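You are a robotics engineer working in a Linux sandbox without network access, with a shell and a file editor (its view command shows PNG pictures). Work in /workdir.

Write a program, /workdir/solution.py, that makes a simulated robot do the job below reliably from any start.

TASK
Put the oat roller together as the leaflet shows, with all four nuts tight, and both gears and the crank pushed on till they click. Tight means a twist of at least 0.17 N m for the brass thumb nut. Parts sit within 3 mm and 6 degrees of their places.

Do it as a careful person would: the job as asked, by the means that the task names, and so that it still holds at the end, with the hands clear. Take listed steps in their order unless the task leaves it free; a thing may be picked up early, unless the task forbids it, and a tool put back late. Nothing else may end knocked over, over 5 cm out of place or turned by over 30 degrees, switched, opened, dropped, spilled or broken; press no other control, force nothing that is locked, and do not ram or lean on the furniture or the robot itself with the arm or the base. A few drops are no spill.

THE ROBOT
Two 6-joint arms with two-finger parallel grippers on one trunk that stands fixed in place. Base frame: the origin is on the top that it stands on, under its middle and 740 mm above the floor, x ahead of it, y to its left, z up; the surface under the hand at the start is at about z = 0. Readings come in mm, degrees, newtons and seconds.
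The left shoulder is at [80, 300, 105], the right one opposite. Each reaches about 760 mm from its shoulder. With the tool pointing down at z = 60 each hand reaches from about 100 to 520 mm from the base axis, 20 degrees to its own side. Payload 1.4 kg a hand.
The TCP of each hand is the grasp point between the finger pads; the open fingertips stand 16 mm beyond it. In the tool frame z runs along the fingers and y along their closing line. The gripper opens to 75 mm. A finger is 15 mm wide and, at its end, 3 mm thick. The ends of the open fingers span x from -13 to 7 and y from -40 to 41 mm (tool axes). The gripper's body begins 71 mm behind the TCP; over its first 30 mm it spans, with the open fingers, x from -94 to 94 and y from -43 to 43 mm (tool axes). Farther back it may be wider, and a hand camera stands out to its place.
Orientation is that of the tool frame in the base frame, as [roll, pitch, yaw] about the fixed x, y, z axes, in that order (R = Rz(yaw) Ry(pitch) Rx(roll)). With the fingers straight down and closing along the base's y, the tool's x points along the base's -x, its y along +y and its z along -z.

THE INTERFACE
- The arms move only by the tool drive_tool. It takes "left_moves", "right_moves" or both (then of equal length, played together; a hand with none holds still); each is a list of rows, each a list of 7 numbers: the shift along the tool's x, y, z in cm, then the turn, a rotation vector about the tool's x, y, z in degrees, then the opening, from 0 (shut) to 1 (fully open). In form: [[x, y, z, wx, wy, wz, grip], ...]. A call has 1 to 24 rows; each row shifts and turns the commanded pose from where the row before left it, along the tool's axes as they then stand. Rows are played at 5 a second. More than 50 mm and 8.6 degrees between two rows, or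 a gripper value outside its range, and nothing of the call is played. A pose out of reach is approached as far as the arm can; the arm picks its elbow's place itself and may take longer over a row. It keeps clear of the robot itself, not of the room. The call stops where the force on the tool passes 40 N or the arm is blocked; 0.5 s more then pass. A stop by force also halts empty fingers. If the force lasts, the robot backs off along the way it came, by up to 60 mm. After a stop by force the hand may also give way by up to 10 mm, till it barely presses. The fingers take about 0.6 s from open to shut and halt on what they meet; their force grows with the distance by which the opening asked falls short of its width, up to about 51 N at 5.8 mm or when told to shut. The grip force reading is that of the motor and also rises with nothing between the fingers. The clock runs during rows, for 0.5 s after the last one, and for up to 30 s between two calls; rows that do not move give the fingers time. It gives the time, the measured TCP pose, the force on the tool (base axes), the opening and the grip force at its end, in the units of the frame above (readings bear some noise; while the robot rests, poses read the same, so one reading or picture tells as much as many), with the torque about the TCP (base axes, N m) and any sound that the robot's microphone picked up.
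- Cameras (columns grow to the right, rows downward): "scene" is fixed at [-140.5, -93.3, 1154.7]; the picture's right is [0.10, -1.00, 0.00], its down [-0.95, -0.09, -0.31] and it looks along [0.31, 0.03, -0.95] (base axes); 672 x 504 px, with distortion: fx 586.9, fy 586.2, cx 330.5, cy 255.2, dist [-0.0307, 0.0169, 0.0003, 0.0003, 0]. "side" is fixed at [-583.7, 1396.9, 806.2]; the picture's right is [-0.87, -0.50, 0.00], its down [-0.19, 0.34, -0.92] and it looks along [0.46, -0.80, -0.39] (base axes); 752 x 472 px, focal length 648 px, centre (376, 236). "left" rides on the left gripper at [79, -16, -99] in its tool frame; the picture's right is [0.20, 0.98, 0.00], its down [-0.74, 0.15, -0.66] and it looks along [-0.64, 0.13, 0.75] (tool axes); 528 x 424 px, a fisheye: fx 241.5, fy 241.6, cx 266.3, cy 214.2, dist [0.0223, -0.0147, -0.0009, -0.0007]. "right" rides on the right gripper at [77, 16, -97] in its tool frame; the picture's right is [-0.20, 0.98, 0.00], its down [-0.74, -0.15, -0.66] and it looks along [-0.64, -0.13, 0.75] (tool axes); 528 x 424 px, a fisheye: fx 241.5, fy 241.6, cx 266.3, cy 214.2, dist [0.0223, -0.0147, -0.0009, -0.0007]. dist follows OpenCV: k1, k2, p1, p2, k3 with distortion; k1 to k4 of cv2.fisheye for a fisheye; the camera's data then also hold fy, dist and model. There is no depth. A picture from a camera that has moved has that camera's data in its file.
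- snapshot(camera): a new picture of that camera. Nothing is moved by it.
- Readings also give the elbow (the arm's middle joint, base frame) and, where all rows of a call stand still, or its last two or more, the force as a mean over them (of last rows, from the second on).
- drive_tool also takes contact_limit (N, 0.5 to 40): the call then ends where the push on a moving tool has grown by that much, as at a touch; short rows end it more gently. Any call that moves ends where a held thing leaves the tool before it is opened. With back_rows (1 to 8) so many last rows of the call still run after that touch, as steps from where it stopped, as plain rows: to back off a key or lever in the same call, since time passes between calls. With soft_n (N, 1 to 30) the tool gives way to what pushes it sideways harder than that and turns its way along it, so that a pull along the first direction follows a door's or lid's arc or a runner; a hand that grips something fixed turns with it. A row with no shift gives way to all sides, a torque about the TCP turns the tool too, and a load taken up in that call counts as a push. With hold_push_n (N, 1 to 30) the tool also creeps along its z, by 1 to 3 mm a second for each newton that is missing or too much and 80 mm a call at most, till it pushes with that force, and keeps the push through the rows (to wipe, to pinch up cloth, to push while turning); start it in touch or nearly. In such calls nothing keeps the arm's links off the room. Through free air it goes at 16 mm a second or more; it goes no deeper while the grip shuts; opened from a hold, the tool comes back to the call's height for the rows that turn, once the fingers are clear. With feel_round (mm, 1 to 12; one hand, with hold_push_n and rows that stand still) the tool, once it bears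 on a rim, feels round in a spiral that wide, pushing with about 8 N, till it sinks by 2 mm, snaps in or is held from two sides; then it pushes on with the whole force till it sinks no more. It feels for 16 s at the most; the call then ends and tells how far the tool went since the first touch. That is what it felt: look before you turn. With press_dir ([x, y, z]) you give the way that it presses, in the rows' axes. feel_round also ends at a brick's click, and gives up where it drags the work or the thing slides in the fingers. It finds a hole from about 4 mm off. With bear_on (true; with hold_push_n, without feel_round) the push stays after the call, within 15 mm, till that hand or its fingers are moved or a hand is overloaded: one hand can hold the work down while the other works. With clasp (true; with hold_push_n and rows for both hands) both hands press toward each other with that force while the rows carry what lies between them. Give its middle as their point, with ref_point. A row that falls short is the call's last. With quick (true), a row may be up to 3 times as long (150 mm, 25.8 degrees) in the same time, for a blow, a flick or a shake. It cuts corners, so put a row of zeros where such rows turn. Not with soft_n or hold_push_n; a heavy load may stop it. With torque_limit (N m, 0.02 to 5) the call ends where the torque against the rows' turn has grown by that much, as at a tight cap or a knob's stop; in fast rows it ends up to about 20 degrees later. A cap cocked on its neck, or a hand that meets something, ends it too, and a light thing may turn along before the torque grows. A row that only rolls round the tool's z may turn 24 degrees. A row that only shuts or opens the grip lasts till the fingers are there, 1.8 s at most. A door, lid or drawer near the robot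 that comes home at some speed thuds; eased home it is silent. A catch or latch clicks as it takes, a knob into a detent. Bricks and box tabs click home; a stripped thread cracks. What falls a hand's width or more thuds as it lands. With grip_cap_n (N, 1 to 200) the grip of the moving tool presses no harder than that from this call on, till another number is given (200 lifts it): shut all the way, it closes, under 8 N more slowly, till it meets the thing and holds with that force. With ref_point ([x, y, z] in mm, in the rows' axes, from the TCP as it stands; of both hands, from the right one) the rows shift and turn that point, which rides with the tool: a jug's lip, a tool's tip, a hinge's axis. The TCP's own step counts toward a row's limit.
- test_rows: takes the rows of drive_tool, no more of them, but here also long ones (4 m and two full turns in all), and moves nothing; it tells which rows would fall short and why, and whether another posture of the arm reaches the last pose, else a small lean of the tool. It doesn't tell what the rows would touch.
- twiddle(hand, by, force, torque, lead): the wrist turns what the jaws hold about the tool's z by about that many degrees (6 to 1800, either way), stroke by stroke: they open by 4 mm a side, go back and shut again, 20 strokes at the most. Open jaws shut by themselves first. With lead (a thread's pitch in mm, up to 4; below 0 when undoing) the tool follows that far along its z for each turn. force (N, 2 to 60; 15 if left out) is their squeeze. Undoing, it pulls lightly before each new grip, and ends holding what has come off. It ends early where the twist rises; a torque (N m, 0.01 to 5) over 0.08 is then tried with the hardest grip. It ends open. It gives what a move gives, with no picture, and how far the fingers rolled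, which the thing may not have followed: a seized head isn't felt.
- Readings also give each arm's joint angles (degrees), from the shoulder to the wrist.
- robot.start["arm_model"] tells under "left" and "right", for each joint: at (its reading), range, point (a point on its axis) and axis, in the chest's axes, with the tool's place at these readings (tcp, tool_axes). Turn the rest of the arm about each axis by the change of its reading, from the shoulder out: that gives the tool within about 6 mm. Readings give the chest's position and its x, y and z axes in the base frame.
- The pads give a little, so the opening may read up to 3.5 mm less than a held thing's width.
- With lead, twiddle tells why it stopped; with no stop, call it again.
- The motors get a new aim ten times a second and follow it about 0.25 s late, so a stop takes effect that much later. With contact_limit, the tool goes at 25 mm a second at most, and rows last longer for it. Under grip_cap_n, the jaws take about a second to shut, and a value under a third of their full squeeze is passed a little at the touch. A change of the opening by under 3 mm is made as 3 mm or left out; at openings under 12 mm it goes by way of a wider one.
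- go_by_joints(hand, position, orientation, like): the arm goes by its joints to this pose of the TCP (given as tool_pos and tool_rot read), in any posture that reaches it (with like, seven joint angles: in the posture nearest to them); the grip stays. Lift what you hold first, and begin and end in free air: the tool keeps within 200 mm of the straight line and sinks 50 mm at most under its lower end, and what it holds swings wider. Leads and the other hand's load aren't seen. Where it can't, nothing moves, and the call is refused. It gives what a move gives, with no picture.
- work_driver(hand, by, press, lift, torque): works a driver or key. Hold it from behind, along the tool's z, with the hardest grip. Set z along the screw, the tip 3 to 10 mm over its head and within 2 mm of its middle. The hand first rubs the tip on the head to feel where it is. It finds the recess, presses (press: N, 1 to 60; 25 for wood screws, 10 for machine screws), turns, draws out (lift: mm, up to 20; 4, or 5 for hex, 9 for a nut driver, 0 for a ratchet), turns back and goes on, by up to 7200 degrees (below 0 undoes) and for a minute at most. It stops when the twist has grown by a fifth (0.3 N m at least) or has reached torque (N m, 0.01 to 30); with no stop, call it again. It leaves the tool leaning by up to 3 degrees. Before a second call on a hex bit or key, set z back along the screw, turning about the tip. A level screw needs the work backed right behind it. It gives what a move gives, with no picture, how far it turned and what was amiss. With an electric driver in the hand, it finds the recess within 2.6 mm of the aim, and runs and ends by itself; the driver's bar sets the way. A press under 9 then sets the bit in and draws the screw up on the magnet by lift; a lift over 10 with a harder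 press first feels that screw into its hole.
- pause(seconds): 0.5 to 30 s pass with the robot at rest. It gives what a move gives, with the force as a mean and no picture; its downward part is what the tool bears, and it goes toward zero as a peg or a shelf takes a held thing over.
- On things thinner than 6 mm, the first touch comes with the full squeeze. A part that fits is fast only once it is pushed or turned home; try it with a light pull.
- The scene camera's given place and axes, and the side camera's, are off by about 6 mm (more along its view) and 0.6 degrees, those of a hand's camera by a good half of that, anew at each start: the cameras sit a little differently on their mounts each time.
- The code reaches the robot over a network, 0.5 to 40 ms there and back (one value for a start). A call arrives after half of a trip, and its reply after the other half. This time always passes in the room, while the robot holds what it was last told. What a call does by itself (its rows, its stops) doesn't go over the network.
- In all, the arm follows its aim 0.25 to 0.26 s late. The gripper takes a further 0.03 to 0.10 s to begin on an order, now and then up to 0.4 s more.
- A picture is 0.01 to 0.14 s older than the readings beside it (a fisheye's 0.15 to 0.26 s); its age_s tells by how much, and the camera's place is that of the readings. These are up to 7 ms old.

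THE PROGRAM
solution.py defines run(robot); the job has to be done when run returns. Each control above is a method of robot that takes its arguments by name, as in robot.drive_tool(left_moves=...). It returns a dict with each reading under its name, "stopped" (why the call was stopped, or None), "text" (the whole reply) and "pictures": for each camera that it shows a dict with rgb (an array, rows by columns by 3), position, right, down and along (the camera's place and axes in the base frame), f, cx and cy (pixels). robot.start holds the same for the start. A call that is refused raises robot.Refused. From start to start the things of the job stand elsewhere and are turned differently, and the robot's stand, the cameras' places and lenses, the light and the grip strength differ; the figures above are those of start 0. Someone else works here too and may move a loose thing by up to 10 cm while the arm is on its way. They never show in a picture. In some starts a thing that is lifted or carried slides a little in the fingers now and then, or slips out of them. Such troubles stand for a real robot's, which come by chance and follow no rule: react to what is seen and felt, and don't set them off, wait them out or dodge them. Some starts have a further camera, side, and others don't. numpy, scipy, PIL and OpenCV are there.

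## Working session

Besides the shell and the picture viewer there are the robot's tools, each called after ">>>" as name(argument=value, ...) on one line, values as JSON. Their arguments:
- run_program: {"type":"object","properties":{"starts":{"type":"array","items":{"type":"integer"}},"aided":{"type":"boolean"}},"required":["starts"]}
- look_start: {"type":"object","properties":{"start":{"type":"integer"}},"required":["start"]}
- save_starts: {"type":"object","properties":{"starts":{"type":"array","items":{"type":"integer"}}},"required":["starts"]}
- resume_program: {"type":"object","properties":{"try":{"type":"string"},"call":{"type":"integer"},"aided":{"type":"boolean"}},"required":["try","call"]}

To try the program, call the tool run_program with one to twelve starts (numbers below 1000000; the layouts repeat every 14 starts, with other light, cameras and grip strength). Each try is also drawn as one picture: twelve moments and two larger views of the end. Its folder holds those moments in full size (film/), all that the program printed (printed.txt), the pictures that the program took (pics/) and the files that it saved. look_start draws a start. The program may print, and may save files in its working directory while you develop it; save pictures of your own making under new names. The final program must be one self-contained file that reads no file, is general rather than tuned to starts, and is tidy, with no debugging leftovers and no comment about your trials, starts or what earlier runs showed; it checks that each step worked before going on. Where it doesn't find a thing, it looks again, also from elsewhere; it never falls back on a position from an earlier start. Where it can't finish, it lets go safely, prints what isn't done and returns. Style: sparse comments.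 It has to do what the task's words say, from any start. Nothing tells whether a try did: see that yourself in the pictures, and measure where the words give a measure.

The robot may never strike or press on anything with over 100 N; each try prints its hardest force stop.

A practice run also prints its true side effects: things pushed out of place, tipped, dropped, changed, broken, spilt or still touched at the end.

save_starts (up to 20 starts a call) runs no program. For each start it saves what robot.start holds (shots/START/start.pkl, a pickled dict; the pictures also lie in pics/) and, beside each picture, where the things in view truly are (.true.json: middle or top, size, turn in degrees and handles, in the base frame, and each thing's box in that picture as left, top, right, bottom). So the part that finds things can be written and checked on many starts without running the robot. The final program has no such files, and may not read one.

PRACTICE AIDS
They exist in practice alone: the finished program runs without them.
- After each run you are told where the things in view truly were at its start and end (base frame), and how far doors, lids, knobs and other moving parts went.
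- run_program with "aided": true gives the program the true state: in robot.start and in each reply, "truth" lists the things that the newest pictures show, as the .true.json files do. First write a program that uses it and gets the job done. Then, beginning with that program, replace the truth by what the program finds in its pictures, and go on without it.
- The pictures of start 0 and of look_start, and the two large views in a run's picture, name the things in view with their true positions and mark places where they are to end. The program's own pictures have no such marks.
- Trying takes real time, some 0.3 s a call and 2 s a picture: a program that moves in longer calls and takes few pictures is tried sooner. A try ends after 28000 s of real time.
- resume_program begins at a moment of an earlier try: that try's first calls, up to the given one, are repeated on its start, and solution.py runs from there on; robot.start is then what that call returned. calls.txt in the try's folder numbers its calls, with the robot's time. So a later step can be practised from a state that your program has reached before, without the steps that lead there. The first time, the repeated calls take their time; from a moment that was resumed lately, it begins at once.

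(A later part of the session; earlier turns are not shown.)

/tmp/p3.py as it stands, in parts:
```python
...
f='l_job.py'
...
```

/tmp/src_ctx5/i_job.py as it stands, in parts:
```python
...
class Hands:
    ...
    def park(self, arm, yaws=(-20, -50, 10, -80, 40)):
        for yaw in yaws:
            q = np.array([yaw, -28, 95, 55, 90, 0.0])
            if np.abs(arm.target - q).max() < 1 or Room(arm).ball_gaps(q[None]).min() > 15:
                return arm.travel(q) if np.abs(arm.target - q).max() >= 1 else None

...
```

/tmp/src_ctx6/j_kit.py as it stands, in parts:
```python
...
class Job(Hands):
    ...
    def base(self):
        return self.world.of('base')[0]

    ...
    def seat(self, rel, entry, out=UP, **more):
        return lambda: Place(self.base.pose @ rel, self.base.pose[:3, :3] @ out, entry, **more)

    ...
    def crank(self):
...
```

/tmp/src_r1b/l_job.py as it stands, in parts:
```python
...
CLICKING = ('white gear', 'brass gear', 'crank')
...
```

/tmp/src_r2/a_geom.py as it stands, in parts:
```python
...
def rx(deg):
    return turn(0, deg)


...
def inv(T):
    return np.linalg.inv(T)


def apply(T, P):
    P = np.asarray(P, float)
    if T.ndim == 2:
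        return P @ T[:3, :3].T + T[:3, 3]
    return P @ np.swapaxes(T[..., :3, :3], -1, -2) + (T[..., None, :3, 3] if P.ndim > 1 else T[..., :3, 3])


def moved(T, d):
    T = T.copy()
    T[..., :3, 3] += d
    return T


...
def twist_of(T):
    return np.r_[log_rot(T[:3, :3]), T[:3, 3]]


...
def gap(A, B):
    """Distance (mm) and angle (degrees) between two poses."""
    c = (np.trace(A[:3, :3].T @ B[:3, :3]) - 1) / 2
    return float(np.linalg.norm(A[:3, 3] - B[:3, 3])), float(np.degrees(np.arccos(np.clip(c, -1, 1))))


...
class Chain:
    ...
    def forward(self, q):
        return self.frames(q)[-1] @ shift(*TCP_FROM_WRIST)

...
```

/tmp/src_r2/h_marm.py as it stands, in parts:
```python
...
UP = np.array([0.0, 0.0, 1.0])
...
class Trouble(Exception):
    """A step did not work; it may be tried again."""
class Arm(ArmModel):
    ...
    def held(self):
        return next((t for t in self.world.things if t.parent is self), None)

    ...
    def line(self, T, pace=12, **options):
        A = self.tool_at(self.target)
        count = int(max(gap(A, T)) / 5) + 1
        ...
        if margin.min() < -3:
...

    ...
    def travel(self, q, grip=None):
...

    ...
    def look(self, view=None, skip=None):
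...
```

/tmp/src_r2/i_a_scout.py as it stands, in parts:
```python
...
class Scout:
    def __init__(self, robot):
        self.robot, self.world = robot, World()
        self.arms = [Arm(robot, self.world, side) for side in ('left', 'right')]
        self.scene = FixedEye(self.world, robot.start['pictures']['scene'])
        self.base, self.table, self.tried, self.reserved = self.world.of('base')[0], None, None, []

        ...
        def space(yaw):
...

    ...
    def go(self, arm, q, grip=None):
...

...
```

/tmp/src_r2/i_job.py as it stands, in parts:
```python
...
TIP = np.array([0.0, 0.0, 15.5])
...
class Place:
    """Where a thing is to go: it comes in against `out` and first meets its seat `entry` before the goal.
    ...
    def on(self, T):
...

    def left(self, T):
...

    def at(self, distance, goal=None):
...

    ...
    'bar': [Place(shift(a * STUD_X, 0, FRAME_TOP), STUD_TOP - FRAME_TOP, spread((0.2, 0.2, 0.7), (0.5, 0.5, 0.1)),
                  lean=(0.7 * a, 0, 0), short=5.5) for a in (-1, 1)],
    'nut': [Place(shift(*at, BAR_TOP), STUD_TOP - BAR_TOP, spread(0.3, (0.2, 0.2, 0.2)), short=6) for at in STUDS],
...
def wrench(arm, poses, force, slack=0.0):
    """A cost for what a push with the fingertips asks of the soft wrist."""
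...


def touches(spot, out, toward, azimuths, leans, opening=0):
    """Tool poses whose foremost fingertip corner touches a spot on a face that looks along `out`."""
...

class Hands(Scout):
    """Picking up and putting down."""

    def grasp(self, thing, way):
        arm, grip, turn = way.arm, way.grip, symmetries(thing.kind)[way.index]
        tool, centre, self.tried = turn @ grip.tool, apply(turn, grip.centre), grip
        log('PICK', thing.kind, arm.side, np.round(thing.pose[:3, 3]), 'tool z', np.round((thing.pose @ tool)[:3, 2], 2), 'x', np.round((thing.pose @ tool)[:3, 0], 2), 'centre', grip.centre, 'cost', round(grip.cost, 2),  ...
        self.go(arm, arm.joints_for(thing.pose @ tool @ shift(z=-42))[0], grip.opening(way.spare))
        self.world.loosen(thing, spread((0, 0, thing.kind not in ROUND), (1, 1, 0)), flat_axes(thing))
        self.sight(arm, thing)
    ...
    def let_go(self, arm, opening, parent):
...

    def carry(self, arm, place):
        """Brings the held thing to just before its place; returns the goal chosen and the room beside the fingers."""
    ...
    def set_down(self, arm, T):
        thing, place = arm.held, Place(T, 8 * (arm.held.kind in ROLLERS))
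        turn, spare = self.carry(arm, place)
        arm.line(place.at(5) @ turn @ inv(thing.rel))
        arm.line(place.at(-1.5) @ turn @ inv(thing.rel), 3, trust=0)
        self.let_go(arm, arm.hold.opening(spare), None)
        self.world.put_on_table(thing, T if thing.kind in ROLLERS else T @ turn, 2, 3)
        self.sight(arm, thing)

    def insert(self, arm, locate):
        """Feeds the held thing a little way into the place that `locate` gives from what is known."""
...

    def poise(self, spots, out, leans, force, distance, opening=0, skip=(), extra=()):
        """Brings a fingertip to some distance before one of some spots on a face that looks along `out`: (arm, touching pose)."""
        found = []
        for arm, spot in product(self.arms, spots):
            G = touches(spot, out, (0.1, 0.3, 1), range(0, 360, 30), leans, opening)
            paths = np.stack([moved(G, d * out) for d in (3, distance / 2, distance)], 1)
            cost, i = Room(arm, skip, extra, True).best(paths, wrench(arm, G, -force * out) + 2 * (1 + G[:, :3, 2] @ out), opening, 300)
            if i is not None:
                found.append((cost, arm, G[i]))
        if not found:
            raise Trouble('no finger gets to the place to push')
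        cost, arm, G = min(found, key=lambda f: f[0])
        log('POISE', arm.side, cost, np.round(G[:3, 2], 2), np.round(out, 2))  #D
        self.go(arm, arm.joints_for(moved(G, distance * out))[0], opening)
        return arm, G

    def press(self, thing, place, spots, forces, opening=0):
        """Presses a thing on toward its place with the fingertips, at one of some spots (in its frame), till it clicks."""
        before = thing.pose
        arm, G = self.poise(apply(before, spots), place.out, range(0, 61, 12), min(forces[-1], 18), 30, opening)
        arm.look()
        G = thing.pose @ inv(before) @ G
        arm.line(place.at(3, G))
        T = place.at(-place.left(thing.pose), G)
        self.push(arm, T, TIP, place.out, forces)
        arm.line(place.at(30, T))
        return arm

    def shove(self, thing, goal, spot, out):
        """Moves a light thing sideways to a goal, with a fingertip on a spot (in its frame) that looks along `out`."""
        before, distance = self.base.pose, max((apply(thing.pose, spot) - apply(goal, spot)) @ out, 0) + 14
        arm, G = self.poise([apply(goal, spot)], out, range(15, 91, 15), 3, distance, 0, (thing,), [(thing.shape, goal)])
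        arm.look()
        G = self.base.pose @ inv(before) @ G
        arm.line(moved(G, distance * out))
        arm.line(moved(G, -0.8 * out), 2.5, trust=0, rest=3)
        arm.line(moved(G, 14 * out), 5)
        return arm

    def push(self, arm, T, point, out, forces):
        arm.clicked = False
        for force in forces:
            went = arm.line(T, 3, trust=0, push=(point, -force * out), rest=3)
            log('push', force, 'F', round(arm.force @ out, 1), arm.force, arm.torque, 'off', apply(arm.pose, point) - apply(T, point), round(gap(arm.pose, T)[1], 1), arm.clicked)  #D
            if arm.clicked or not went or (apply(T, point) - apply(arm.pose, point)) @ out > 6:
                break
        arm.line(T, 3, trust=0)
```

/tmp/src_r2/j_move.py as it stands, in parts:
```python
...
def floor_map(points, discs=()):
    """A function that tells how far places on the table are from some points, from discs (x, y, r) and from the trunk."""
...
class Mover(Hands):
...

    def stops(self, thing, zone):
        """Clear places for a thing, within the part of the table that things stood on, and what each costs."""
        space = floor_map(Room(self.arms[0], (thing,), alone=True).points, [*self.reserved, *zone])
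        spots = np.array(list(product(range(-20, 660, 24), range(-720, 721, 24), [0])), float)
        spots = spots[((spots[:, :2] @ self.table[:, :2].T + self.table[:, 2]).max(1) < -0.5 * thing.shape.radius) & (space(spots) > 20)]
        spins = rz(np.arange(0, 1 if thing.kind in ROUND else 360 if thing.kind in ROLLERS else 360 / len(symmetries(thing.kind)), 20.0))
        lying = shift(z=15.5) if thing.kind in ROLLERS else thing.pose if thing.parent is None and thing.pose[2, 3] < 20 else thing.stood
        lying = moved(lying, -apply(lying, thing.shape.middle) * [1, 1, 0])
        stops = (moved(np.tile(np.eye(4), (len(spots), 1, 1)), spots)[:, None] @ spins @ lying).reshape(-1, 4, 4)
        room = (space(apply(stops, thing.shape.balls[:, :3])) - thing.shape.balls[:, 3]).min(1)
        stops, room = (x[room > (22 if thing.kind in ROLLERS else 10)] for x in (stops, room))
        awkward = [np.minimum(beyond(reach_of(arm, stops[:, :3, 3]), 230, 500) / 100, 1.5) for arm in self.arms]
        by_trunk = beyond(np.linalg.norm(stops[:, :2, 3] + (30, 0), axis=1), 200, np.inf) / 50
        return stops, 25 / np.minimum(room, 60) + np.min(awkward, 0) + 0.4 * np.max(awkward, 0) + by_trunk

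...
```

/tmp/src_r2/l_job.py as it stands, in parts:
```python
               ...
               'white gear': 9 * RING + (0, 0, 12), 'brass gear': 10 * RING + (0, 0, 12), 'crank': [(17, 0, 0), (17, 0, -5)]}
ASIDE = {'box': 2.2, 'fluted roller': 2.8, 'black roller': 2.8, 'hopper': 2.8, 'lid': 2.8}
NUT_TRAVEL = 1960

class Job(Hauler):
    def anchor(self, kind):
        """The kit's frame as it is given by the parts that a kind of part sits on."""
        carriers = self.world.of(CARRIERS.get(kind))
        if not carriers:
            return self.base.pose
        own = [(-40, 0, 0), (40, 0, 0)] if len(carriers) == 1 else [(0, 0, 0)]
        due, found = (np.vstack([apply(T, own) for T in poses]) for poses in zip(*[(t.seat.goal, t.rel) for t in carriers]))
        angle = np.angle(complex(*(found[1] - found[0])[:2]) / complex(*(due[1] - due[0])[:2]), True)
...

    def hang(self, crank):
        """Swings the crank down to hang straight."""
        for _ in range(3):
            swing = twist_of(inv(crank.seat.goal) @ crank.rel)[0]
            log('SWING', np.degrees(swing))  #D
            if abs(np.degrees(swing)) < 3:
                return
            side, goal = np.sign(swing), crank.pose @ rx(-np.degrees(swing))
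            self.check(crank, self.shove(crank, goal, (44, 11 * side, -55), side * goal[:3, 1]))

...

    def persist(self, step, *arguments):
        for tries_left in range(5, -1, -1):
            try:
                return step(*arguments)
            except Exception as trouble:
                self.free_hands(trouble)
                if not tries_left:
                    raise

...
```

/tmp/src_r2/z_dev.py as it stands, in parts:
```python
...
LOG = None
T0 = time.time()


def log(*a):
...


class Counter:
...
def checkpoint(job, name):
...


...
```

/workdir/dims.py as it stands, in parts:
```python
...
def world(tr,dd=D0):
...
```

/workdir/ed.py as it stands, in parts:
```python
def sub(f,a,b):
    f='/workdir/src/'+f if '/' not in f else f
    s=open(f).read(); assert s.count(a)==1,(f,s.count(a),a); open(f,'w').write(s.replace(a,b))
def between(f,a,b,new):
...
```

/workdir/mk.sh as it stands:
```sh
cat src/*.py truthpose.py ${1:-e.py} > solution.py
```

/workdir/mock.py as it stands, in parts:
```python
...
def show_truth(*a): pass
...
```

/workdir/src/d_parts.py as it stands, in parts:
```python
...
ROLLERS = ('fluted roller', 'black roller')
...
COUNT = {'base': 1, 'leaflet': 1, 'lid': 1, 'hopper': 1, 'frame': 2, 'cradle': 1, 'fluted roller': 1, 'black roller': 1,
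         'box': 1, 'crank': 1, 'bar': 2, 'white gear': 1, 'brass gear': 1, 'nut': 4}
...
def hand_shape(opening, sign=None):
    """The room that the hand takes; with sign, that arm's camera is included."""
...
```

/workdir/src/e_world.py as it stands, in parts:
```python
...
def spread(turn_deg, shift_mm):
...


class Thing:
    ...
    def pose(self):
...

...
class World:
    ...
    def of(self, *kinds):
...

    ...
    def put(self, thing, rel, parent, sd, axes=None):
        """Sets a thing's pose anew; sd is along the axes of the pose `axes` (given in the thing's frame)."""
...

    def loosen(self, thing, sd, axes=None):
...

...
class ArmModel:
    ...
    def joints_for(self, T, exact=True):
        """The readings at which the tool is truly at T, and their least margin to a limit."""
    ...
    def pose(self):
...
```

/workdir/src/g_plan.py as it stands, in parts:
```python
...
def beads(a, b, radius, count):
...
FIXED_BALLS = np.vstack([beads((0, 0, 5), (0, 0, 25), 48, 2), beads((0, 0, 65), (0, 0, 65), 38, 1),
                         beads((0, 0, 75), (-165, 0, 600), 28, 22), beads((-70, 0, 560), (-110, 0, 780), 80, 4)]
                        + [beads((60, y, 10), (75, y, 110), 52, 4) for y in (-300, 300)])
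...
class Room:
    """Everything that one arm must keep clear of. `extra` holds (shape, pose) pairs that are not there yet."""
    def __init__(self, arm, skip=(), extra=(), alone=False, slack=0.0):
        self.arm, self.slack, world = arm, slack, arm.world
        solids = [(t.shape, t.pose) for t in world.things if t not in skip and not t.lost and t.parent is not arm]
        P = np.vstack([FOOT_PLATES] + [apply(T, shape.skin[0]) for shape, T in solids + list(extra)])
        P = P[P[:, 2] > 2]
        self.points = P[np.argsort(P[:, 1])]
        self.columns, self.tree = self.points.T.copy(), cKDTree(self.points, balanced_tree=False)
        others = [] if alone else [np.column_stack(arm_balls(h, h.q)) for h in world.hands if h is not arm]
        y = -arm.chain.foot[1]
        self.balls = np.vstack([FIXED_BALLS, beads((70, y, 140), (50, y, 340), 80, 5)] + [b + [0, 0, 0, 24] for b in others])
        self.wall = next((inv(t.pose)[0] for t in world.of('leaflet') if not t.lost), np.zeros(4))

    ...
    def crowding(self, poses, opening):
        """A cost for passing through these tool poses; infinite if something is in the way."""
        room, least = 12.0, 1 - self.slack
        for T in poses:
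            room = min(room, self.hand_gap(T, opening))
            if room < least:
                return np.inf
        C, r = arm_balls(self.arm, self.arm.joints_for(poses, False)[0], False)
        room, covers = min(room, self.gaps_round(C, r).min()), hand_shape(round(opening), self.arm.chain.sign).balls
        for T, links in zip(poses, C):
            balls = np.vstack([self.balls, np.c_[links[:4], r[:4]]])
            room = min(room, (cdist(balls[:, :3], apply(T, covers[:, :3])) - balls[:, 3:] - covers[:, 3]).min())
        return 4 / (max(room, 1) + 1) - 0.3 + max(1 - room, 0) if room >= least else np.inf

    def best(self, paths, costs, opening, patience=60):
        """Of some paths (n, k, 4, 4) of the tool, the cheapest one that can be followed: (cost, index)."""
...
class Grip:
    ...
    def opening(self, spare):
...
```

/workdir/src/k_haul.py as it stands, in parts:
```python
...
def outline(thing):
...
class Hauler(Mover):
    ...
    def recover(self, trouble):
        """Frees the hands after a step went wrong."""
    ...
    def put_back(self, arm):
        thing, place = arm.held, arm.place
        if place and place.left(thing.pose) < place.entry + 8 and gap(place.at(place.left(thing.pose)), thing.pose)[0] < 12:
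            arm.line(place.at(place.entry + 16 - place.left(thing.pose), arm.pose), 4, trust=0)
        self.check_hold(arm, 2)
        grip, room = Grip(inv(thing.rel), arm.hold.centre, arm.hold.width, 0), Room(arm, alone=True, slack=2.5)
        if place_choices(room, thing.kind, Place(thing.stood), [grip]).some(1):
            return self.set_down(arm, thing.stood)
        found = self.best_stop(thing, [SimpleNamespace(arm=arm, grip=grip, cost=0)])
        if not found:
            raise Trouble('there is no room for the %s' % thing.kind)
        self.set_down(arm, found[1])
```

```bash
cd /workdir; python3 - <<'EOF'
import sys
sys.path.insert(0,'/workdir')
from ed import *
# bars: the near one goes in without a lean, the far one leaning outward
sub('i_job.py', "lean=(0.7 * a, 0, 0), short=5.5) for a in (-1, 1)],", "lean=(min(0.5 * a, 0), 0, 0), short=5.5) for a in (-1, 1)],")
# set_down with overhang
sub('i_job.py', """        thing, place = arm.held, Place(T, 8 * (arm.held.kind in ROLLERS))
        turn, spare = self.carry(arm, place)""", """        thing, place = arm.held, Place(moved(T, overhang(arm, T) * UP), 8 * (arm.held.kind in ROLLERS))
        turn, spare = self.carry(arm, place)""")
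sub('i_job.py', """class Hands(Scout):
""", """def overhang(arm, T):
    \"\"\"How far the fingertips would reach into the table with the held thing at T.\"\"\"
    low = apply(T @ inv(arm.held.rel), hand_shape(round(arm.opening)).hull)[:, 2].min()
    return np.clip(0.5 - low, 0, 10) * (arm.held.kind not in ROLLERS)


class Hands(Scout):
""")
sub('k_haul.py', """        grip, room = Grip(inv(thing.rel), arm.hold.centre, arm.hold.width, 0), Room(arm, alone=True, slack=2.5)
""", """        tool = inv(thing.stood) @ moved(thing.stood, overhang(arm, thing.stood) * UP) @ inv(thing.rel)
        grip, room = Grip(tool, arm.hold.centre, arm.hold.width, 0), Room(arm, alone=True, slack=2.5)
""")
between('i_job.py', "    def poise(self, spots", "    def shove(self", '''    def poise(self, spots, out, leans, force, distance, opening=0, skip=(), extra=()):
        """Brings a fingertip to some distance before one of some spots on a face that looks along `out`: (arm, touching pose)."""
        found = []
        for arm, spot in product(self.arms, spots):
            G = touches(spot, out, (0.1, 0.3, 1), range(0, 360, 30), leans, opening)
            paths = np.stack([moved(G, d * out) for d in (3, distance / 2, distance)], 1)
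            costs = wrench(arm, G, -force * out) + 2 * (1 + G[:, :3, 2] @ out)
            costs += sum(3 * old.cost * (G[:, :3, 2] @ old.way > 0.9) for old in self.poised if old.arm is arm)
            cost, i = Room(arm, skip, extra, True).best(paths, costs, opening, 300)
            if i is not None:
                found.append((cost, arm, G[i]))
        if not found:
            raise Trouble('no finger gets to the place to push')
        cost, arm, G = min(found, key=lambda f: f[0])
        log('POISE', arm.side, cost, np.round(G[:3, 2], 2), np.round(out, 2))  #D
        self.tried = SimpleNamespace(arm=arm, way=G[:3, 2], cost=0.0)
        self.poised.append(self.tried)
        self.go(arm, arm.joints_for(moved(G, distance * out))[0], opening)
        return arm, G

    def press(self, thing, place, spots, forces, opening=0, lean=60, enough=np.inf):
        """Presses a thing on toward its place with the fingertips, at one of some spots (in its frame)."""
        before = thing.pose
        arm, G = self.poise(apply(before, spots), place.out, range(0, lean + 1, 12), min(forces[-1], enough, 18), 30, opening)
        arm.look()
        G, place = thing.pose @ inv(before) @ G, place.on(thing.pose @ inv(before))
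        arm.line(place.at(3, G))
        T = place.at(-place.left(thing.pose), G)
        self.push(arm, T, TIP, place.out + place.lean, forces, enough)
        arm.line(place.at(30, T))
        return arm

''')
between('i_job.py', "    def push(self, arm, T", None, '''    def push(self, arm, T, point, out, forces, enough=np.inf):
        """Pushes harder and harder, till there is a click or the force felt is enough."""
        arm.clicked, idle = False, arm.force
        for force in forces:
            went = arm.line(T, 3, trust=0, push=(point, -force * out), rest=3)
            log('push', force, 'F', round((arm.force - idle) @ out, 1), arm.force, arm.torque, 'off', apply(arm.pose, point) - apply(T, point), round(gap(arm.pose, T)[1], 1), arm.clicked)  #D
            if arm.clicked or not went or (arm.force - idle) @ out > enough or (apply(T, point) - apply(arm.pose, point)) @ out > 6:
                break
        arm.line(T, 3, trust=0)
''')
sub('i_a_scout.py', "self.base, self.table, self.tried, self.reserved = self.world.of('base')[0], None, None, []",
 "self.base, self.table, self.reserved = self.world.of('base')[0], None, []\n        self.tried, self.poised = None, []")
EOF
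grep -n "lean" src/*.py | cut -c1-170
```

```text
src/g_plan.py:200:def grips(centre, closing, width, leans, depth, cost=0.0, flips=(0, 180)):
src/g_plan.py:203:    return [Grip(anchor @ rz(flip) @ ry(lean) @ shift(z=-depth), centre, width, cost + (lean / 55) ** 2)
src/g_plan.py:204:            for flip in flips for lean in leans]
src/g_plan.py:209:    X, Y, leans = (1, 0, 0), (0, 1, 0), (-55, -47, -40, -30, -15, 0, 15, 30, 45)
src/g_plan.py:213:            out += grips((0, y, z), X, 15.8, leans, 7.5, abs(y) / 30)
src/g_plan.py:215:        out = grips((0, -70.5, 22), X, 18.8, leans, 7) + grips((0, -74.5, 23), X, 18.8, leans, 9, 0.5)
src/g_plan.py:217:            out += grips((a * 26.8, 0, 35.5), X, 4.4, leans, 11.5, 0.6)
src/g_plan.py:222:            out += grips((x, 0, 0), Y, 31, leans, depth, cost + abs(x) / 30)
src/g_plan.py:229:        out = grips((0, 0, 9.5), X, 23.5, leans[3:-1], 10, 0, (0,)) + grips((0, 0, 11), X, 23.5, leans, 13, 0.3, (0,))
src/g_plan.py:232:        out = grips((0, 0, 7.5), X, width, leans[3:-1], 12, 0, (0,)) + grips((0, 0, 9), X, width, leans, 13.5, 0.3, (0,))
src/g_plan.py:234:        lying = [grips((14, -z, 0), X, 6, leans, 10, z / 50) for z in (24, 32)] + [grips((40, -55, 0), Y, 22, leans, 9, 1)]
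src/g_plan.py:240:            out += grips((k, 44.5, 71.5), Y, 3, leans, 11.5, abs(k) / 30) + grips((52.5, k, 71.5), X, 3, leans, 11.5, 0.2 + abs(k) / 30)
src/g_plan.py:243:            out += grips((0, 0, 24), rz(az)[:3, 0], 25, leans, 8, 0, (0,))
src/i_job.py:12:    It is let go `short` of the goal, leaning aside by `lean`, and comes to rest within `play` of `home` from the goal."""
src/i_job.py:14:    def __init__(self, goal, entry=0.0, play=None, out=UP, lean=(0, 0, 0), home=(0, 0, 0), short=0.0, turns=None, push=0.0):
src/i_job.py:15:        self.out, self.lean, self.home = np.array([out, lean, home], float)
src/i_job.py:20:        place.goal, place.out, place.lean, place.home = T @ self.goal, *(T[:3, :3] @ v for v in (self.out, self.lean, self.home))
src/i_job.py:42:    'frame': [Place(shift(STUD_X, 0, PLATE), STUD_TOP - PLATE, spread((0.1, 0.1, 0.8), (0.8, 0.6, 0.1)), lean=(2, 0, 0)).on(rz(a))
src/i_job.py:44:    'box': [Place(shift(0, -2.2, PLATE), FRAME_TOP - PLATE, spread((0.1, 0.1, 1), (1, 1, 0.1)), lean=(0, 4.5, 0), home=(0, 3, 0), short=5.5)],
src/i_job.py:48:                  lean=(min(0.5 * a, 0), 0, 0), short=5.5) for a in (-1, 1)],
src/i_job.py:73:def touches(spot, out, toward, azimuths, leans, opening=0):
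src/i_job.py:77:    G = frame @ rz(np.array(azimuths, float))[:, None, None] @ ry(np.array(leans, float))[:, None] @ rz(np.arange(0, 360, 15.0))
src/i_job.py:274:    def slide(self, arm, place, turn, end, lean=0.0, within=1.6, tries=7):
src/i_job.py:279:            wander = lean + 1.2 * min(k, 1) * rotvec(2.4 * k * place.out) @ side
src/i_job.py:295:    def poise(self, spots, out, leans, force, distance, opening=0, skip=(), extra=()):
src/i_job.py:299:            G = touches(spot, out, (0.1, 0.3, 1), range(0, 360, 30), leans, opening)
src/i_job.py:315:    def press(self, thing, place, spots, forces, opening=0, lean=60, enough=np.inf):
src/i_job.py:318:        arm, G = self.poise(apply(before, spots), place.out, range(0, lean + 1, 12), min(forces[-1], enough, 18), 30, opening)
src/i_job.py:323:        self.push(arm, T, TIP, place.out + place.lean, forces, enough)
src/l_job.py:70:                arm.line(moved(place.at(2), place.lean) @ turn @ inv(thing.rel), 3, trust=0)
src/l_job.py:71:            if not self.slide(arm, place, turn, place.short, place.lean) and place.left(thing.pose) > place.short + 6:
src/l_job.py:85:        arm.line(moved(place.at(short), place.lean) @ tool, 2, trust=0, rest=3)
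src/l_job.py:206:        for lean in (-45, -35, -25, -15, 0):
src/l_job.py:207:            G = axis @ rz(-np.arange(0, 360, 10.0)) @ DOWN @ ry(lean) @ shift(z=-10)
src/l_job.py:217:                found.append((len(arc) + min(margin[arc].min(), 20) / 20 + lean / 100, G[arc]))
```

```bash
cd /workdir; python3 - <<'EOF'
import sys
sys.path.insert(0,'/workdir')
from ed import *
sub('i_job.py', "self.push(arm, T, TIP, place.out + place.lean, forces, enough)", "self.push(arm, T, TIP, place.out, forces, enough)")
sub('l_job.py', """ASIDE = {""", """CLOSING_SPOTS = {'frame': [(2.6, 0, 16), (2.6, 0, 26)], 'bar': [(0, 0, 5), (0, -20, 5), (0, 20, 5)]}
ASIDE = {""")
sub('l_job.py', """    def hang(self, crank):""", """    def close_up(self, thing):
        \"\"\"Pushes a frame or bar inward against its studs, so that the shafts stand out far enough for the gears to click.\"\"\"
        side = np.sign(thing.rel[0, 3])
        out = side * self.base.pose[:3, 0]
        spots = np.array(CLOSING_SPOTS[thing.kind]) + 8 * np.round(out @ thing.pose[:3, :3])
        arm = self.press(thing, Place(moved(thing.pose, -1.5 * out), out=out), spots, (7, 12, 18, 25), lean=84, enough=11)
        thing.seat.goal = moved(thing.seat.goal, (-0.7 * side, 0, 0))
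        self.world.put(thing, thing.seat.goal, self.base, 0.7 * thing.seat.play)
        for roller in self.world.of(*ROLLERS):
            self.world.loosen(roller, spread(0, (0.7, 0, 0)))
        self.world.loosen(self.base, spread((0, 0, 0.3), (1, 1, 0)))
        arm.look()
        show_truth(self, thing.kind, *ROLLERS)  #D

    def hang(self, crank):""")
between('l_job.py', "    def persist(self, step", None, '''    def persist(self, step, *arguments, tries=6):
        for tries_left in range(tries)[::-1]:
            try:
                step(*arguments)
                log('STEP OK', step.__name__, [getattr(a, 'kind', a) for a in arguments], 'clock', Counter.last.get('clock'))  #D
                return
            except Exception as trouble:
                self.free_hands(trouble)
                if time.time() - T0 > TIME_CAP: raise  #D
                if not tries_left:
                    raise

    def free_hands(self, trouble):
        for _ in range(3):
            with suppress(Exception):
                return self.recover(trouble)
        for arm in self.arms:
            if arm.held:
                self.abandon(arm)

    def abandon(self, arm):
        """Swings the held thing to over a bare spot, lowers it until it meets something, and lets go."""
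        thing, swings = arm.held, np.arange(-60, 61, 6.0)
        Q = arm.q + np.outer(swings, np.eye(6)[0])
        spots = apply(arm.chain.forward(Q) @ thing.rel, thing.shape.middle)
        room = np.minimum(floor_map(Room(arm, alone=True).points)(spots), self.inside_table(spots))
        with suppress(Trouble):
            arm.travel(Q[np.argmax(np.minimum(room, 90) - np.abs(swings) / 4)])
        with suppress(Trouble):
            arm.line(moved(arm.pose, -outline(thing)[:, 2].min() * UP), 8, trust=0, contact_limit=5)
        thing.lost = True
        self.let_go(arm, arm.hold.opening(3), None)

    def finishing_touches(self, kind):
        """What is left to do once all parts of a kind are in: (step, part) pairs."""
        if kind == 'black roller':
            return [(self.close_up, frame) for frame in self.world.of('frame')]
        if kind == 'bar':
            return [(self.close_up, bar) for bar in self.world.of('bar') if bar.rel[0, 3] > 0]
        return [(self.hang, crank) for crank in self.world.of('crank') if kind == 'crank']

    def assemble(self):
        self.persist(self.survey)
        self.persist(self.bring_base)
        for kind in SEATS:
            checkpoint(self, kind.split()[0])  #D
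            for _ in range(COUNT[kind]):
                self.persist(self.fit, kind)
            for step, thing in self.finishing_touches(kind):
                with suppress(Exception):
                    self.persist(step, thing, tries=3)

    def stand_back(self):
        for arm in self.arms * 2:
            with suppress(Exception):
                self.park(arm)

    def shortcomings(self):
        for thing in (thing for kind in SEATS for thing in self.world.of(kind)):
            if not thing.done:
                yield 'a %s is not fitted' % thing.kind
            elif thing.kind in CLICKING and not thing.clicked:
                yield 'the %s was not heard to click' % thing.kind
            elif thing.kind == 'crank' and abs(swing_of(thing)) > 6:
                yield 'the crank does not hang straight'


def run(robot):
    robot = Counter(robot)  #D
    job = Job(robot)
    try:
        job.assemble()
    except Exception as trouble:
        log('STEP FAILED', traceback.format_exc()[-900:])  #D
        print('Stopped:', trouble)
    job.stand_back()
    missing = list(job.shortcomings())
    print('Not done: ' + '; '.join(missing) if missing else 'The oat roller is put together.')
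    log('END', missing)  #D
''')
sub('l_job.py', """            swing = twist_of(inv(crank.seat.goal) @ crank.rel)[0]
            log('SWING', np.degrees(swing))  #D
            if abs(np.degrees(swing)) < 3:
                return
            side, goal = np.sign(swing), crank.pose @ rx(-np.degrees(swing))""", """            swing = swing_of(crank)
            log('SWING', swing)  #D
            if abs(swing) < 3:
                return
            side, goal = np.sign(swing), crank.pose @ rx(-swing)""")
sub('l_job.py', """class Job(Hauler):""", """def swing_of(crank):
    return np.degrees(twist_of(inv(crank.seat.goal) @ crank.rel)[0])


class Job(Hauler):""")
sub('j_move.py', """        spots = spots[((spots[:, :2] @ self.table[:, :2].T + self.table[:, 2]).max(1) < -0.5 * thing.shape.radius) & (space(spots) > 20)]""",
"""        spots = spots[(self.inside_table(spots) > 0.5 * thing.shape.radius) & (space(spots) > 20)]""")
sub('j_move.py', """    def stops(self, thing, zone):
        \"\"\"Clear places for a thing, within the part of the table that things stood on, and what each costs.\"\"\"""", """    def inside_table(self, P):
        \"\"\"How far places lie within the part of the table that things stood on.\"\"\"
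        return -(P[:, :2] @ self.table[:, :2].T + self.table[:, 2]).max(1)

    def stops(self, thing, zone):
        \"\"\"Clear places for a thing, and what each costs.\"\"\"""")
EOF
cat > e.py <<'EOF'


TIME_CAP = 6000
EOF
sh mk.sh; cat mall.sh rep.sh; cat mock.py | head -150
```

```text
export OMP_NUM_THREADS=1 OPENBLAS_NUM_THREADS=1
S=$1; shift
echo $@ | tr ' ' '\n' | xargs -P2 -I{} sh -c "timeout 900 python3 mock.py {} $S > /tmp/mock/{}.txt 2>&1"
for i in $@; do echo "$i: hauls $(grep -c 'PICK base' /tmp/mock/$i.txt) relays $(grep -c RELAY /tmp/mock/$i.txt) draws $(grep -c DRAW /tmp/mock/$i.txt) troubles $(grep -c TROUBLE /tmp/mock/$i.txt) $(tail -1 /tmp/mock/$i.txt | cut -c1-150)"; done
for i in $@; do echo "$i $(grep ROUTE /tmp/mock/$i.txt | tail -1 | sed 's/.*to//') $(grep -E "CARRY (white|brass|crank)" /tmp/mock/$i.txt | awk '{k=$4; a[k]=($5=="gear")?$6:$5} END{for(k in a) printf "%s %s ", k, a[k]}') $(grep -m1 SWING /tmp/mock/$i.txt | cut -d' ' -f4 | cut -c1-5) $(grep 'PICK crank' /tmp/mock/$i.txt | tail -1 | sed 's/.*centre//; s/cost.*//')"; done
# kinematic stand-in for the robot: no pictures, perfect tracking; for debugging the planner
exec(open('dev.py').read())
import os
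exec(open('plot.py').read())
LAY=pickle.load(open('layouts.pkl','rb'))
class Mock:
    class Refused(Exception): pass
    def __init__(s,st):
        s.start=st; s.T={k:T_of(st,k) for k in('left','right')}; s.g={k:75. for k in s.T}; s.job=None; s.rows=0; s.width=0
    def reply(s):
        r={'text':'heard: snap','stopped':None,'pictures':{}}
        for k,T in s.T.items():
            r.update({k+'_tool_pos':T[:3,3].copy(),k+'_tool_rot':Rotation.from_matrix(T[:3,:3]).as_euler('xyz',degrees=True),k+'_opening':s.g[k],k+'_finger_force':0,k+'_force':[0,0,0],k+'_wrist_torque':[0,0,0.4]})
        return r
    def drive_tool(s,**kw):
        for k in s.T:
            for r in kw.get(k+'_moves',[]):
                m=3 if kw.get('quick') else 1; assert np.linalg.norm(r[:3])<=5*m and np.linalg.norm(r[3:6])<=8.6*m
                s.T[k]=nudge(s.T[k],np.r_[np.radians(r[3:6]),np.array(r[:3])*10]); s.g[k]=r[6]*75; s.rows+=1
                if r[6]==0: s.g[k]=s.width
        return s.reply()
def fake_look(self,view=None,skip=None):
    Counter.pics+=1; self.view=None
    for t in self.world.things:
        t.match=0.9
        if t.kind in('bar','box') and t.seat and t.parent is not self: t.rel=t.seat.goal
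def fake_inspect(self,arm,thing):
    fake_look(arm); thing.match=0.9
    if thing.kind in CLICKING[:2] or getattr(thing,'shoved',0): thing.rel=thing.seat.goal
    elif thing.kind=='crank': thing.rel=moved(thing.rel,thing.seat.goal[:3,3]-thing.rel[:3,3])
_shove=Hands.shove
def shove(self,thing,*a):
    thing.shoved=1; return _shove(self,thing,*a)
Job.inspect=fake_inspect; Hands.shove=shove
Arm.look=fake_look; Arm.picture=lambda s:None; Arm.note=lambda *a:None
View=lambda p:None
STIFFNESS=STIFFNESS*1e4
_grasp=Hands.grasp
def grasp(self,thing,way):
    self.robot.robot.width=way.grip.width; return _grasp(self,thing,way)
Hands.grasp=grasp
_screw=Job.screw
def screw(self,*a):
    self.robot.robot.width=23; return _screw(self,*a)
Job.screw=screw
def review(self):
    Counter.pics+=1
    for t in self.world.things: t.lost=False
Scout.review=review
QUIET=('settle','closed','in hand','bite','down','slide','push','on','tighten','  more','MISFIT','stroke','lift','hauled','after','over','pressed','drawn')
def log(*a):
    if a[0] not in QUIET: print('%d %.1f'%(Counter.n,time.time()-T0),*a,flush=True)
def show_truth(*a): pass
def mock_job(i,seed=0):
    robot=Counter(Mock(start(i))); job=Job(robot); rng=np.random.default_rng(seed); L=list(LAY[i])
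    if sum(k=='nut' for k,T in L)<4: L.append(('nut',shift(150,230)))
    for k,T in L:
        t=[t for t in job.world.of(k) if t.lost][0]; job.world.put_on_table(t,T,2,2)
    if seed:
        for a in job.arms: a.error[a.ZERO]=rng.normal(size=6)*[1,1,1,3,3,3]; a.error[a.STAND]=rng.normal(size=6)*spread((0.8,0.8,0.01),(8,8,4))
    def survey():
        for arm in job.arms: arm.follow([np.r_[arm.q[0], PARKED[:4], arm.q[5]], np.r_[-45, PARKED]], 42)
        corners = [apply(t.pose, t.shape.hull) for t in job.world.things] + [FOOT_PLATES, [(-48, 0, 0)]]
        job.table = ConvexHull(np.vstack(corners)[:, :2]).equations
    job.survey=survey
    return job
if __name__=='__main__':
    i=int(sys.argv[1]); job=mock_job(i,int(sys.argv[2]) if len(sys.argv)>2 else 0); B=job.base.pose
    _bb=job.bring_base
    def bb():
        _bb(); cv2.imwrite('/tmp/mock/%d.png'%i,draw_layout([(t.kind,t.pose) for t in job.world.things],str(i),[B]))
    job.bring_base=bb
    try: job.assemble(); print('DONE',end=' ')
    except Trouble as e: print('FAILED',e,end=' ')
    print('pics',Counter.pics,'rows',job.robot.robot.rows,'calls',Counter.n,'cpu',round(time.time()-T0))
```

```bash
cd /workdir; python3 - <<'EOF'
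import sys
sys.path.insert(0,'/workdir')
from ed import *
sub('l_job.py', """        thing.seat.goal = moved(thing.seat.goal, (-0.7 * side, 0, 0))
        self.world.put(thing, thing.seat.goal, self.base, 0.7 * thing.seat.play)""", """        self.world.put(thing, moved(thing.seat.goal, (-0.7 * side, 0, 0)), self.base, 0.7 * thing.seat.play)""")
sub('z_dev.py', "T0 = time.time()\n", "T0 = time.time()\nTIME_CAP = 6000\n")
sub('/workdir/mock.py', "def show_truth(*a): pass", "def show_truth(*a): pass\ndef checkpoint(*a): pass")
EOF
echo > e.py; sh mk.sh; cat dev.py | head -20; export OMP_NUM_THREADS=1 OPENBLAS_NUM_THREADS=1; time sh mall.sh 5 0 1 2 3 4 5 6 7 8 9 10 11 12 13; grep -h -A1 "POISE" /tmp/mock/[0-5].txt | cut -c1-150 | head -70
```

```text
import glob,pickle,time,json,sys
for f in sorted(glob.glob('/workdir/src/*.py')): exec(compile(open(f).read(),f,'exec'))
from tr import *
np.set_printoptions(suppress=True,linewidth=200,precision=2,legacy='1.25')
exec(open('/workdir/truthpose.py').read())
def T_of(o,s): return pose(Rotation.from_euler('xyz',o[s+'_tool_rot'],degrees=True).as_matrix(),o[s+'_tool_pos'])
def tile(ims,n):
    ims=list(ims)
    while len(ims)%n: ims.append(ims[0]*0)
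    return np.vstack([np.hstack(ims[i:i+n]) for i in range(0,len(ims),n)])
def gam(im,g=0.7): return (255*(im/255.)**g).astype(np.uint8)
0: hauls 5 relays 4 draws 0 troubles 0 DONE pics 177 rows 3819 calls 415 cpu 61
1: hauls 2 relays 2 draws 0 troubles 1 DONE pics 153 rows 3537 calls 366 cpu 65
2: hauls 5 relays 10 draws 0 troubles 0 DONE pics 213 rows 4628 calls 497 cpu 56
3: hauls 3 relays 6 draws 0 troubles 0 DONE pics 181 rows 4054 calls 429 cpu 64
4: hauls 2 relays 5 draws 0 troubles 0 DONE pics 171 rows 3787 calls 405 cpu 43
5: hauls 2 relays 4 draws 0 troubles 0 DONE pics 165 rows 3609 calls 385 cpu 47
6: hauls 3 relays 9 draws 5 troubles 0 DONE pics 215 rows 4523 calls 500 cpu 57
7: hauls 6 relays 6 draws 0 troubles 0 DONE pics 193 rows 4161 calls 449 cpu 52
8: hauls 4 relays 11 draws 7 troubles 0 DONE pics 235 rows 4806 calls 534 cpu 68
9: hauls 4 relays 6 draws 2 troubles 0 DONE pics 191 rows 4096 calls 443 cpu 47
10: hauls 4 relays 1 draws 0 troubles 6 FAILED the frame cannot be reached pics 36 rows 548 calls 70 cpu 13
11: hauls 4 relays 7 draws 4 troubles 0 DONE pics 204 rows 4369 calls 468 cpu 60
12: hauls 3 relays 10 draws 7 troubles 0 DONE pics 226 rows 4546 calls 504 cpu 58
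13: hauls 4 relays 4 draws 4 troubles 0 DONE pics 186 rows 4038 calls 437 cpu 47
145 35.1 POISE right 1.4367767993816791 [ 0.9   0.17 -0.39] [-0.96 -0.29 -0.  ]
151 36.1 STEP OK close_up ['frame'] clock None
151 36.6 POISE left 2.6712836256924284 [-0.3  -0.73 -0.62] [0.96 0.29 0.  ]
158 37.0 STEP OK close_up ['frame'] clock None
--
182 40.4 POISE right 1.3548617883917613 [ 0.95  0.23 -0.2 ] [-0.96 -0.29 -0.  ]
188 40.7 STEP OK close_up ['bar'] clock None
--
384 59.1 POISE right 1.4713635933636273 [-0.09  0.88 -0.47] [ 0.29 -0.96 -0.  ]
388 59.1 SWING 0.0
--
100 24.0 POISE right 1.883036033990665 [ 0.56  0.79 -0.26] [-0.81 -0.59  0.  ]
100 42.1 TROUBLE Trouble('no clear way for the right arm') 
101 43.1 POISE left 2.005131413224385 [ 0.72  0.39 -0.58] [-0.81 -0.59  0.  ]
107 43.4 STEP OK close_up ['frame'] clock None
107 43.7 POISE left 3.106810494224187 [ 0.08 -0.95 -0.29] [ 0.81  0.59 -0.  ]
113 44.3 STEP OK close_up ['frame'] clock None
--
138 46.8 POISE right 1.1362763800877858 [ 0.87  0.47 -0.16] [-0.81 -0.59  0.  ]
144 47.3 STEP OK close_up ['bar'] clock None
--
335 62.8 POISE right 1.3525243992049625 [-0.12  0.99 -0.12] [ 0.59 -0.81  0.  ]
339 63.1 SWING 0.0
--
211 35.0 POISE right 1.5644731412687818 [ 0.96  0.02 -0.29] [-0.95 -0.32  0.  ]
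217 35.6 STEP OK close_up ['frame'] clock None
217 35.9 POISE left 2.9128252749948182 [-0.28 -0.73 -0.62] [ 0.95  0.32 -0.  ]
223 36.3 STEP OK close_up ['frame'] clock None
--
249 38.9 POISE right 1.5211068222092816 [ 0.94  0.26 -0.2 ] [-0.95 -0.32  0.  ]
255 39.1 STEP OK close_up ['bar'] clock None
--
455 52.2 POISE right 1.3857791061356752 [-0.22  0.94 -0.24] [ 0.32 -0.95 -0.  ]
459 52.5 SWING 0.0
--
156 31.4 POISE right 1.5695628668096302 [ 0.96  0.01 -0.29] [-0.95 -0.3  -0.  ]
162 31.9 STEP OK close_up ['frame'] clock None
162 32.2 POISE left 2.7941765344595106 [-0.29 -0.73 -0.62] [0.95 0.3  0.  ]
169 32.5 STEP OK close_up ['frame'] clock None
--
195 34.6 POISE right 1.579038567753488 [ 0.9   0.18 -0.39] [-0.95 -0.3  -0.  ]
201 34.9 STEP OK close_up ['bar'] clock None
--
401 62.6 POISE right 1.4735024441066542 [-0.11  0.88 -0.47] [ 0.3  -0.95 -0.  ]
405 62.6 SWING 0.0
--
134 22.5 POISE left 2.8622856813703788 [-0.21 -0.74 -0.63] [0.91 0.41 0.  ]
140 22.6 STEP OK close_up ['frame'] clock None
140 23.1 POISE right 1.5101724218555819 [ 0.87  0.46 -0.2 ] [-0.91 -0.41 -0.  ]
146 23.3 STEP OK close_up ['frame'] clock None
--
171 26.2 POISE right 1.272639695218614 [ 0.95  0.27 -0.15] [-0.91 -0.41 -0.  ]
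177 26.4 STEP OK close_up ['bar'] clock None
--
376 40.6 POISE right 1.4209085963163037 [-0.02  0.94 -0.34] [ 0.41 -0.91 -0.  ]
380 40.6 SWING 0.0
--
123 26.6 POISE left 1.6842393840137109 [-0.25 -0.85 -0.47] [0.64 0.77 0.  ]
128 27.0 STEP OK close_up ['frame'] clock None
128 27.5 POISE right 1.8922909828539767 [ 0.33  0.91 -0.24] [-0.64 -0.77 -0.  ]
134 30.2 STEP OK close_up ['frame'] clock None
--
159 32.8 POISE right 1.8042478217713682 [ 0.56  0.81 -0.19] [-0.64 -0.77 -0.  ]
165 33.3 STEP OK close_up ['bar'] clock None
--
355 45.5 POISE right 1.6463384920822879 [-0.23  0.83 -0.51] [ 0.77 -0.64 -0.  ]
359 45.5 SWING 0.0
real	6m35.063s
user	12m10.908s
sys	0m6.085s
```

```bash
cd /workdir; cut -c1-220 /tmp/mock/10.txt | grep -v HINDR
```

```text
2 0.1 STEP OK survey [] clock None
2 3.3 ROUTE 13.0 [56, 4, 56, 57] from [ 481. -222.  -42.] to [ 371.3   -48.75 -159.59] 7.5 7.3 ['box']
2 6.6 RELAY box [394. -33.  20.] 16 0 [144.  57.]
2 6.6 PICK box left [388. -26.   0.] tool z [ 0.18 -0.19 -0.97] x [-0.66  0.71 -0.26] centre [-26.8   0.   35.5] cost 0.67 1.29 6
8 6.9 CARRY box 0.2 tool z [ 0.1  -0.24 -0.97]
13 8.0 ROUTE 11.5 [56, 4, 56, 57] from [ 481. -222.  -42.] to [ 371.3   -48.75 -159.59] 7.5 7.3 []
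13 8.3 PICK base right [ 481. -222.    0.] tool z [ 0.48  0.15 -0.87] x [-0.82 -0.27 -0.5 ] centre [ 39. -42. 100.] cost 0.3 1.39 6
23 9.0 ROUTE 10.5 [4, 56, 57] from [ 399.19 -215.52  -81.53] to [ 371.3   -48.75 -159.59] 7.5 7.3 []
23 9.1 PICK base right [ 399. -216.    0.] tool z [ 0.2   0.16 -0.97] x [-0.76 -0.6  -0.26] centre [-39. -42. 100.] cost 0.07 2.16 6
32 9.7 ROUTE 9.5 [56, 57] from [ 408.21 -156.68 -105.88] to [ 371.31  -48.74 -159.59] 7.5 7.3 []
32 9.8 PICK base right [ 408. -157.    0.] tool z [ 0.19  0.18 -0.97] x [-0.69 -0.67 -0.26] centre [ 39. -42. 100.] cost 0.07 2.14 6
41 10.2 ROUTE 8.5 [57] from [ 378.    -80.37 -145.41] to [ 371.31  -48.74 -159.59] 7.5 7.3 []
41 10.3 PICK base left [378. -80.   0.] tool z [ 0.28 -0.41 -0.87] x [-0.49  0.71 -0.5 ] centre [ 39. -42. 100.] cost 0.3 1.24 6
51 10.6 ROUTE 7.5 [] from [ 371.31  -48.74 -159.59] to [ 371.31  -48.74 -159.59] 7.5 7.3 []
51 10.6 STEP OK bb [] clock None
51 11.0 FETCH frame [2.6] [0.9, 0.9, 0.9]
51 11.0 PICK frame left [169. 195.   0.] tool z [ 0.64 -0.01 -0.77] x [-0.77  0.01 -0.64] centre [  0. -26.  66.] cost 1.4 2.62 6
56 11.1 CARRY frame 0.4 tool z [ 0.22 -0.6  -0.77]
65 11.4 STEP OK fit ['frame'] clock None
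65 11.4 FETCH frame [] [0.9, 0.9, 1.0]
65 11.7 TROUBLE Trouble('the frame cannot be reached') 
66 11.7 FETCH frame [] [0.9, 0.9, 1.0]
66 11.9 TROUBLE Trouble('the frame cannot be reached') 
67 12.0 FETCH frame [] [0.9, 0.9, 1.0]
67 12.2 TROUBLE Trouble('the frame cannot be reached') 
68 12.3 FETCH frame [] [0.9, 0.9, 1.0]
68 12.5 TROUBLE Trouble('the frame cannot be reached') 
69 12.6 FETCH frame [] [0.9, 0.9, 1.0]
69 12.8 TROUBLE Trouble('the frame cannot be reached') 
70 12.9 FETCH frame [] [0.9, 0.9, 1.0]
70 13.1 TROUBLE Trouble('the frame cannot be reached') 
FAILED the frame cannot be reached pics 36 rows 548 calls 70 cpu 13
```

View /tmp/mock/10.png

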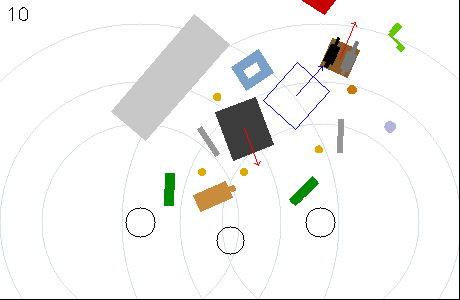

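```bash
cd /workdir; python3 - <<'EOF'
import sys
sys.path.insert(0,'/workdir')
from ed import *
sub('g_plan.py', """        y = -arm.chain.foot[1]
        self.balls = np.vstack([FIXED_BALLS, beads((70, y, 140), (50, y, 340), 80, 5)] + [b + [0, 0, 0, 24] for b in others])""",
"""        self.balls = np.vstack([FIXED_BALLS] + [b + [0, 0, 0, 24] for b in others])""")
sub('g_plan.py', """        return 4 / (max(room, 1) + 1) - 0.3 + max(1 - room, 0) if room >= least else np.inf
""", """        C, r = np.vstack([C[-1], apply(poses[-1], covers[:, :3])]), np.r_[r, covers[:, 3]]
        from_other_arm = (np.linalg.norm(C[:, :2] - self.arm.chain.foot[:2] * (1, -1), axis=1) - r).min()
        return 4 / (max(room, 1) + 1) - 0.3 + max(1 - room, 0) + max(100 - from_other_arm, 0) / 20 if room >= least else np.inf
""")
EOF
export OMP_NUM_THREADS=1 OPENBLAS_NUM_THREADS=1; time sh mall.sh 5 10 1;  grep -h "POISE\|TROUBLE\|FETCH frame" /tmp/mock/10.txt /tmp/mock/1.txt | cut -c1-150; sh mk.sh
```

```text
10: hauls 4 relays 7 draws 5 troubles 0 DONE pics 207 rows 4378 calls 477 cpu 49
1: hauls 2 relays 2 draws 0 troubles 1 DONE pics 153 rows 3524 calls 365 cpu 58
51 11.2 FETCH frame [2.6, 5.0] [0.9, 0.9, 0.9]
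65 11.6 FETCH frame [] [0.9, 0.9, 1.0]
76 12.9 FETCH frame [5.1] [0.9, 0.9, 1.0]
168 25.9 POISE right 1.5580939634913005 [ 0.95  0.06 -0.29] [-0.93 -0.36 -0.  ]
174 26.8 POISE left 3.00104338781853 [-0.25 -0.74 -0.63] [0.93 0.36 0.  ]
207 29.9 POISE right 1.515444525434608 [ 0.93  0.3  -0.2 ] [-0.93 -0.36 -0.  ]
426 44.6 POISE right 1.380729644255206 [-0.27  0.93 -0.25] [ 0.36 -0.93 -0.  ]
20 7.9 FETCH frame [1.5, 2.0] [0.7, 0.8, 0.9]
34 8.5 FETCH frame [] [0.8, 0.9, 1.1]
45 9.3 FETCH frame [3.1] [0.8, 0.9, 1.1]
100 20.6 POISE right 1.883036033990665 [ 0.56  0.79 -0.26] [-0.81 -0.59  0.  ]
100 37.2 TROUBLE Trouble('no clear way for the right arm') 
101 38.2 POISE left 2.005131413224385 [ 0.72  0.39 -0.58] [-0.81 -0.59  0.  ]
107 38.7 POISE left 3.106810494224187 [ 0.08 -0.95 -0.29] [ 0.81  0.59 -0.  ]
138 42.1 POISE right 1.1362763800877858 [ 0.87  0.47 -0.16] [-0.81 -0.59  0.  ]
334 56.1 POISE right 1.3525243992049654 [-0.12  0.99 -0.12] [ 0.59 -0.81  0.  ]
real	0m58.343s
user	1m46.627s
sys	0m0.651s
```

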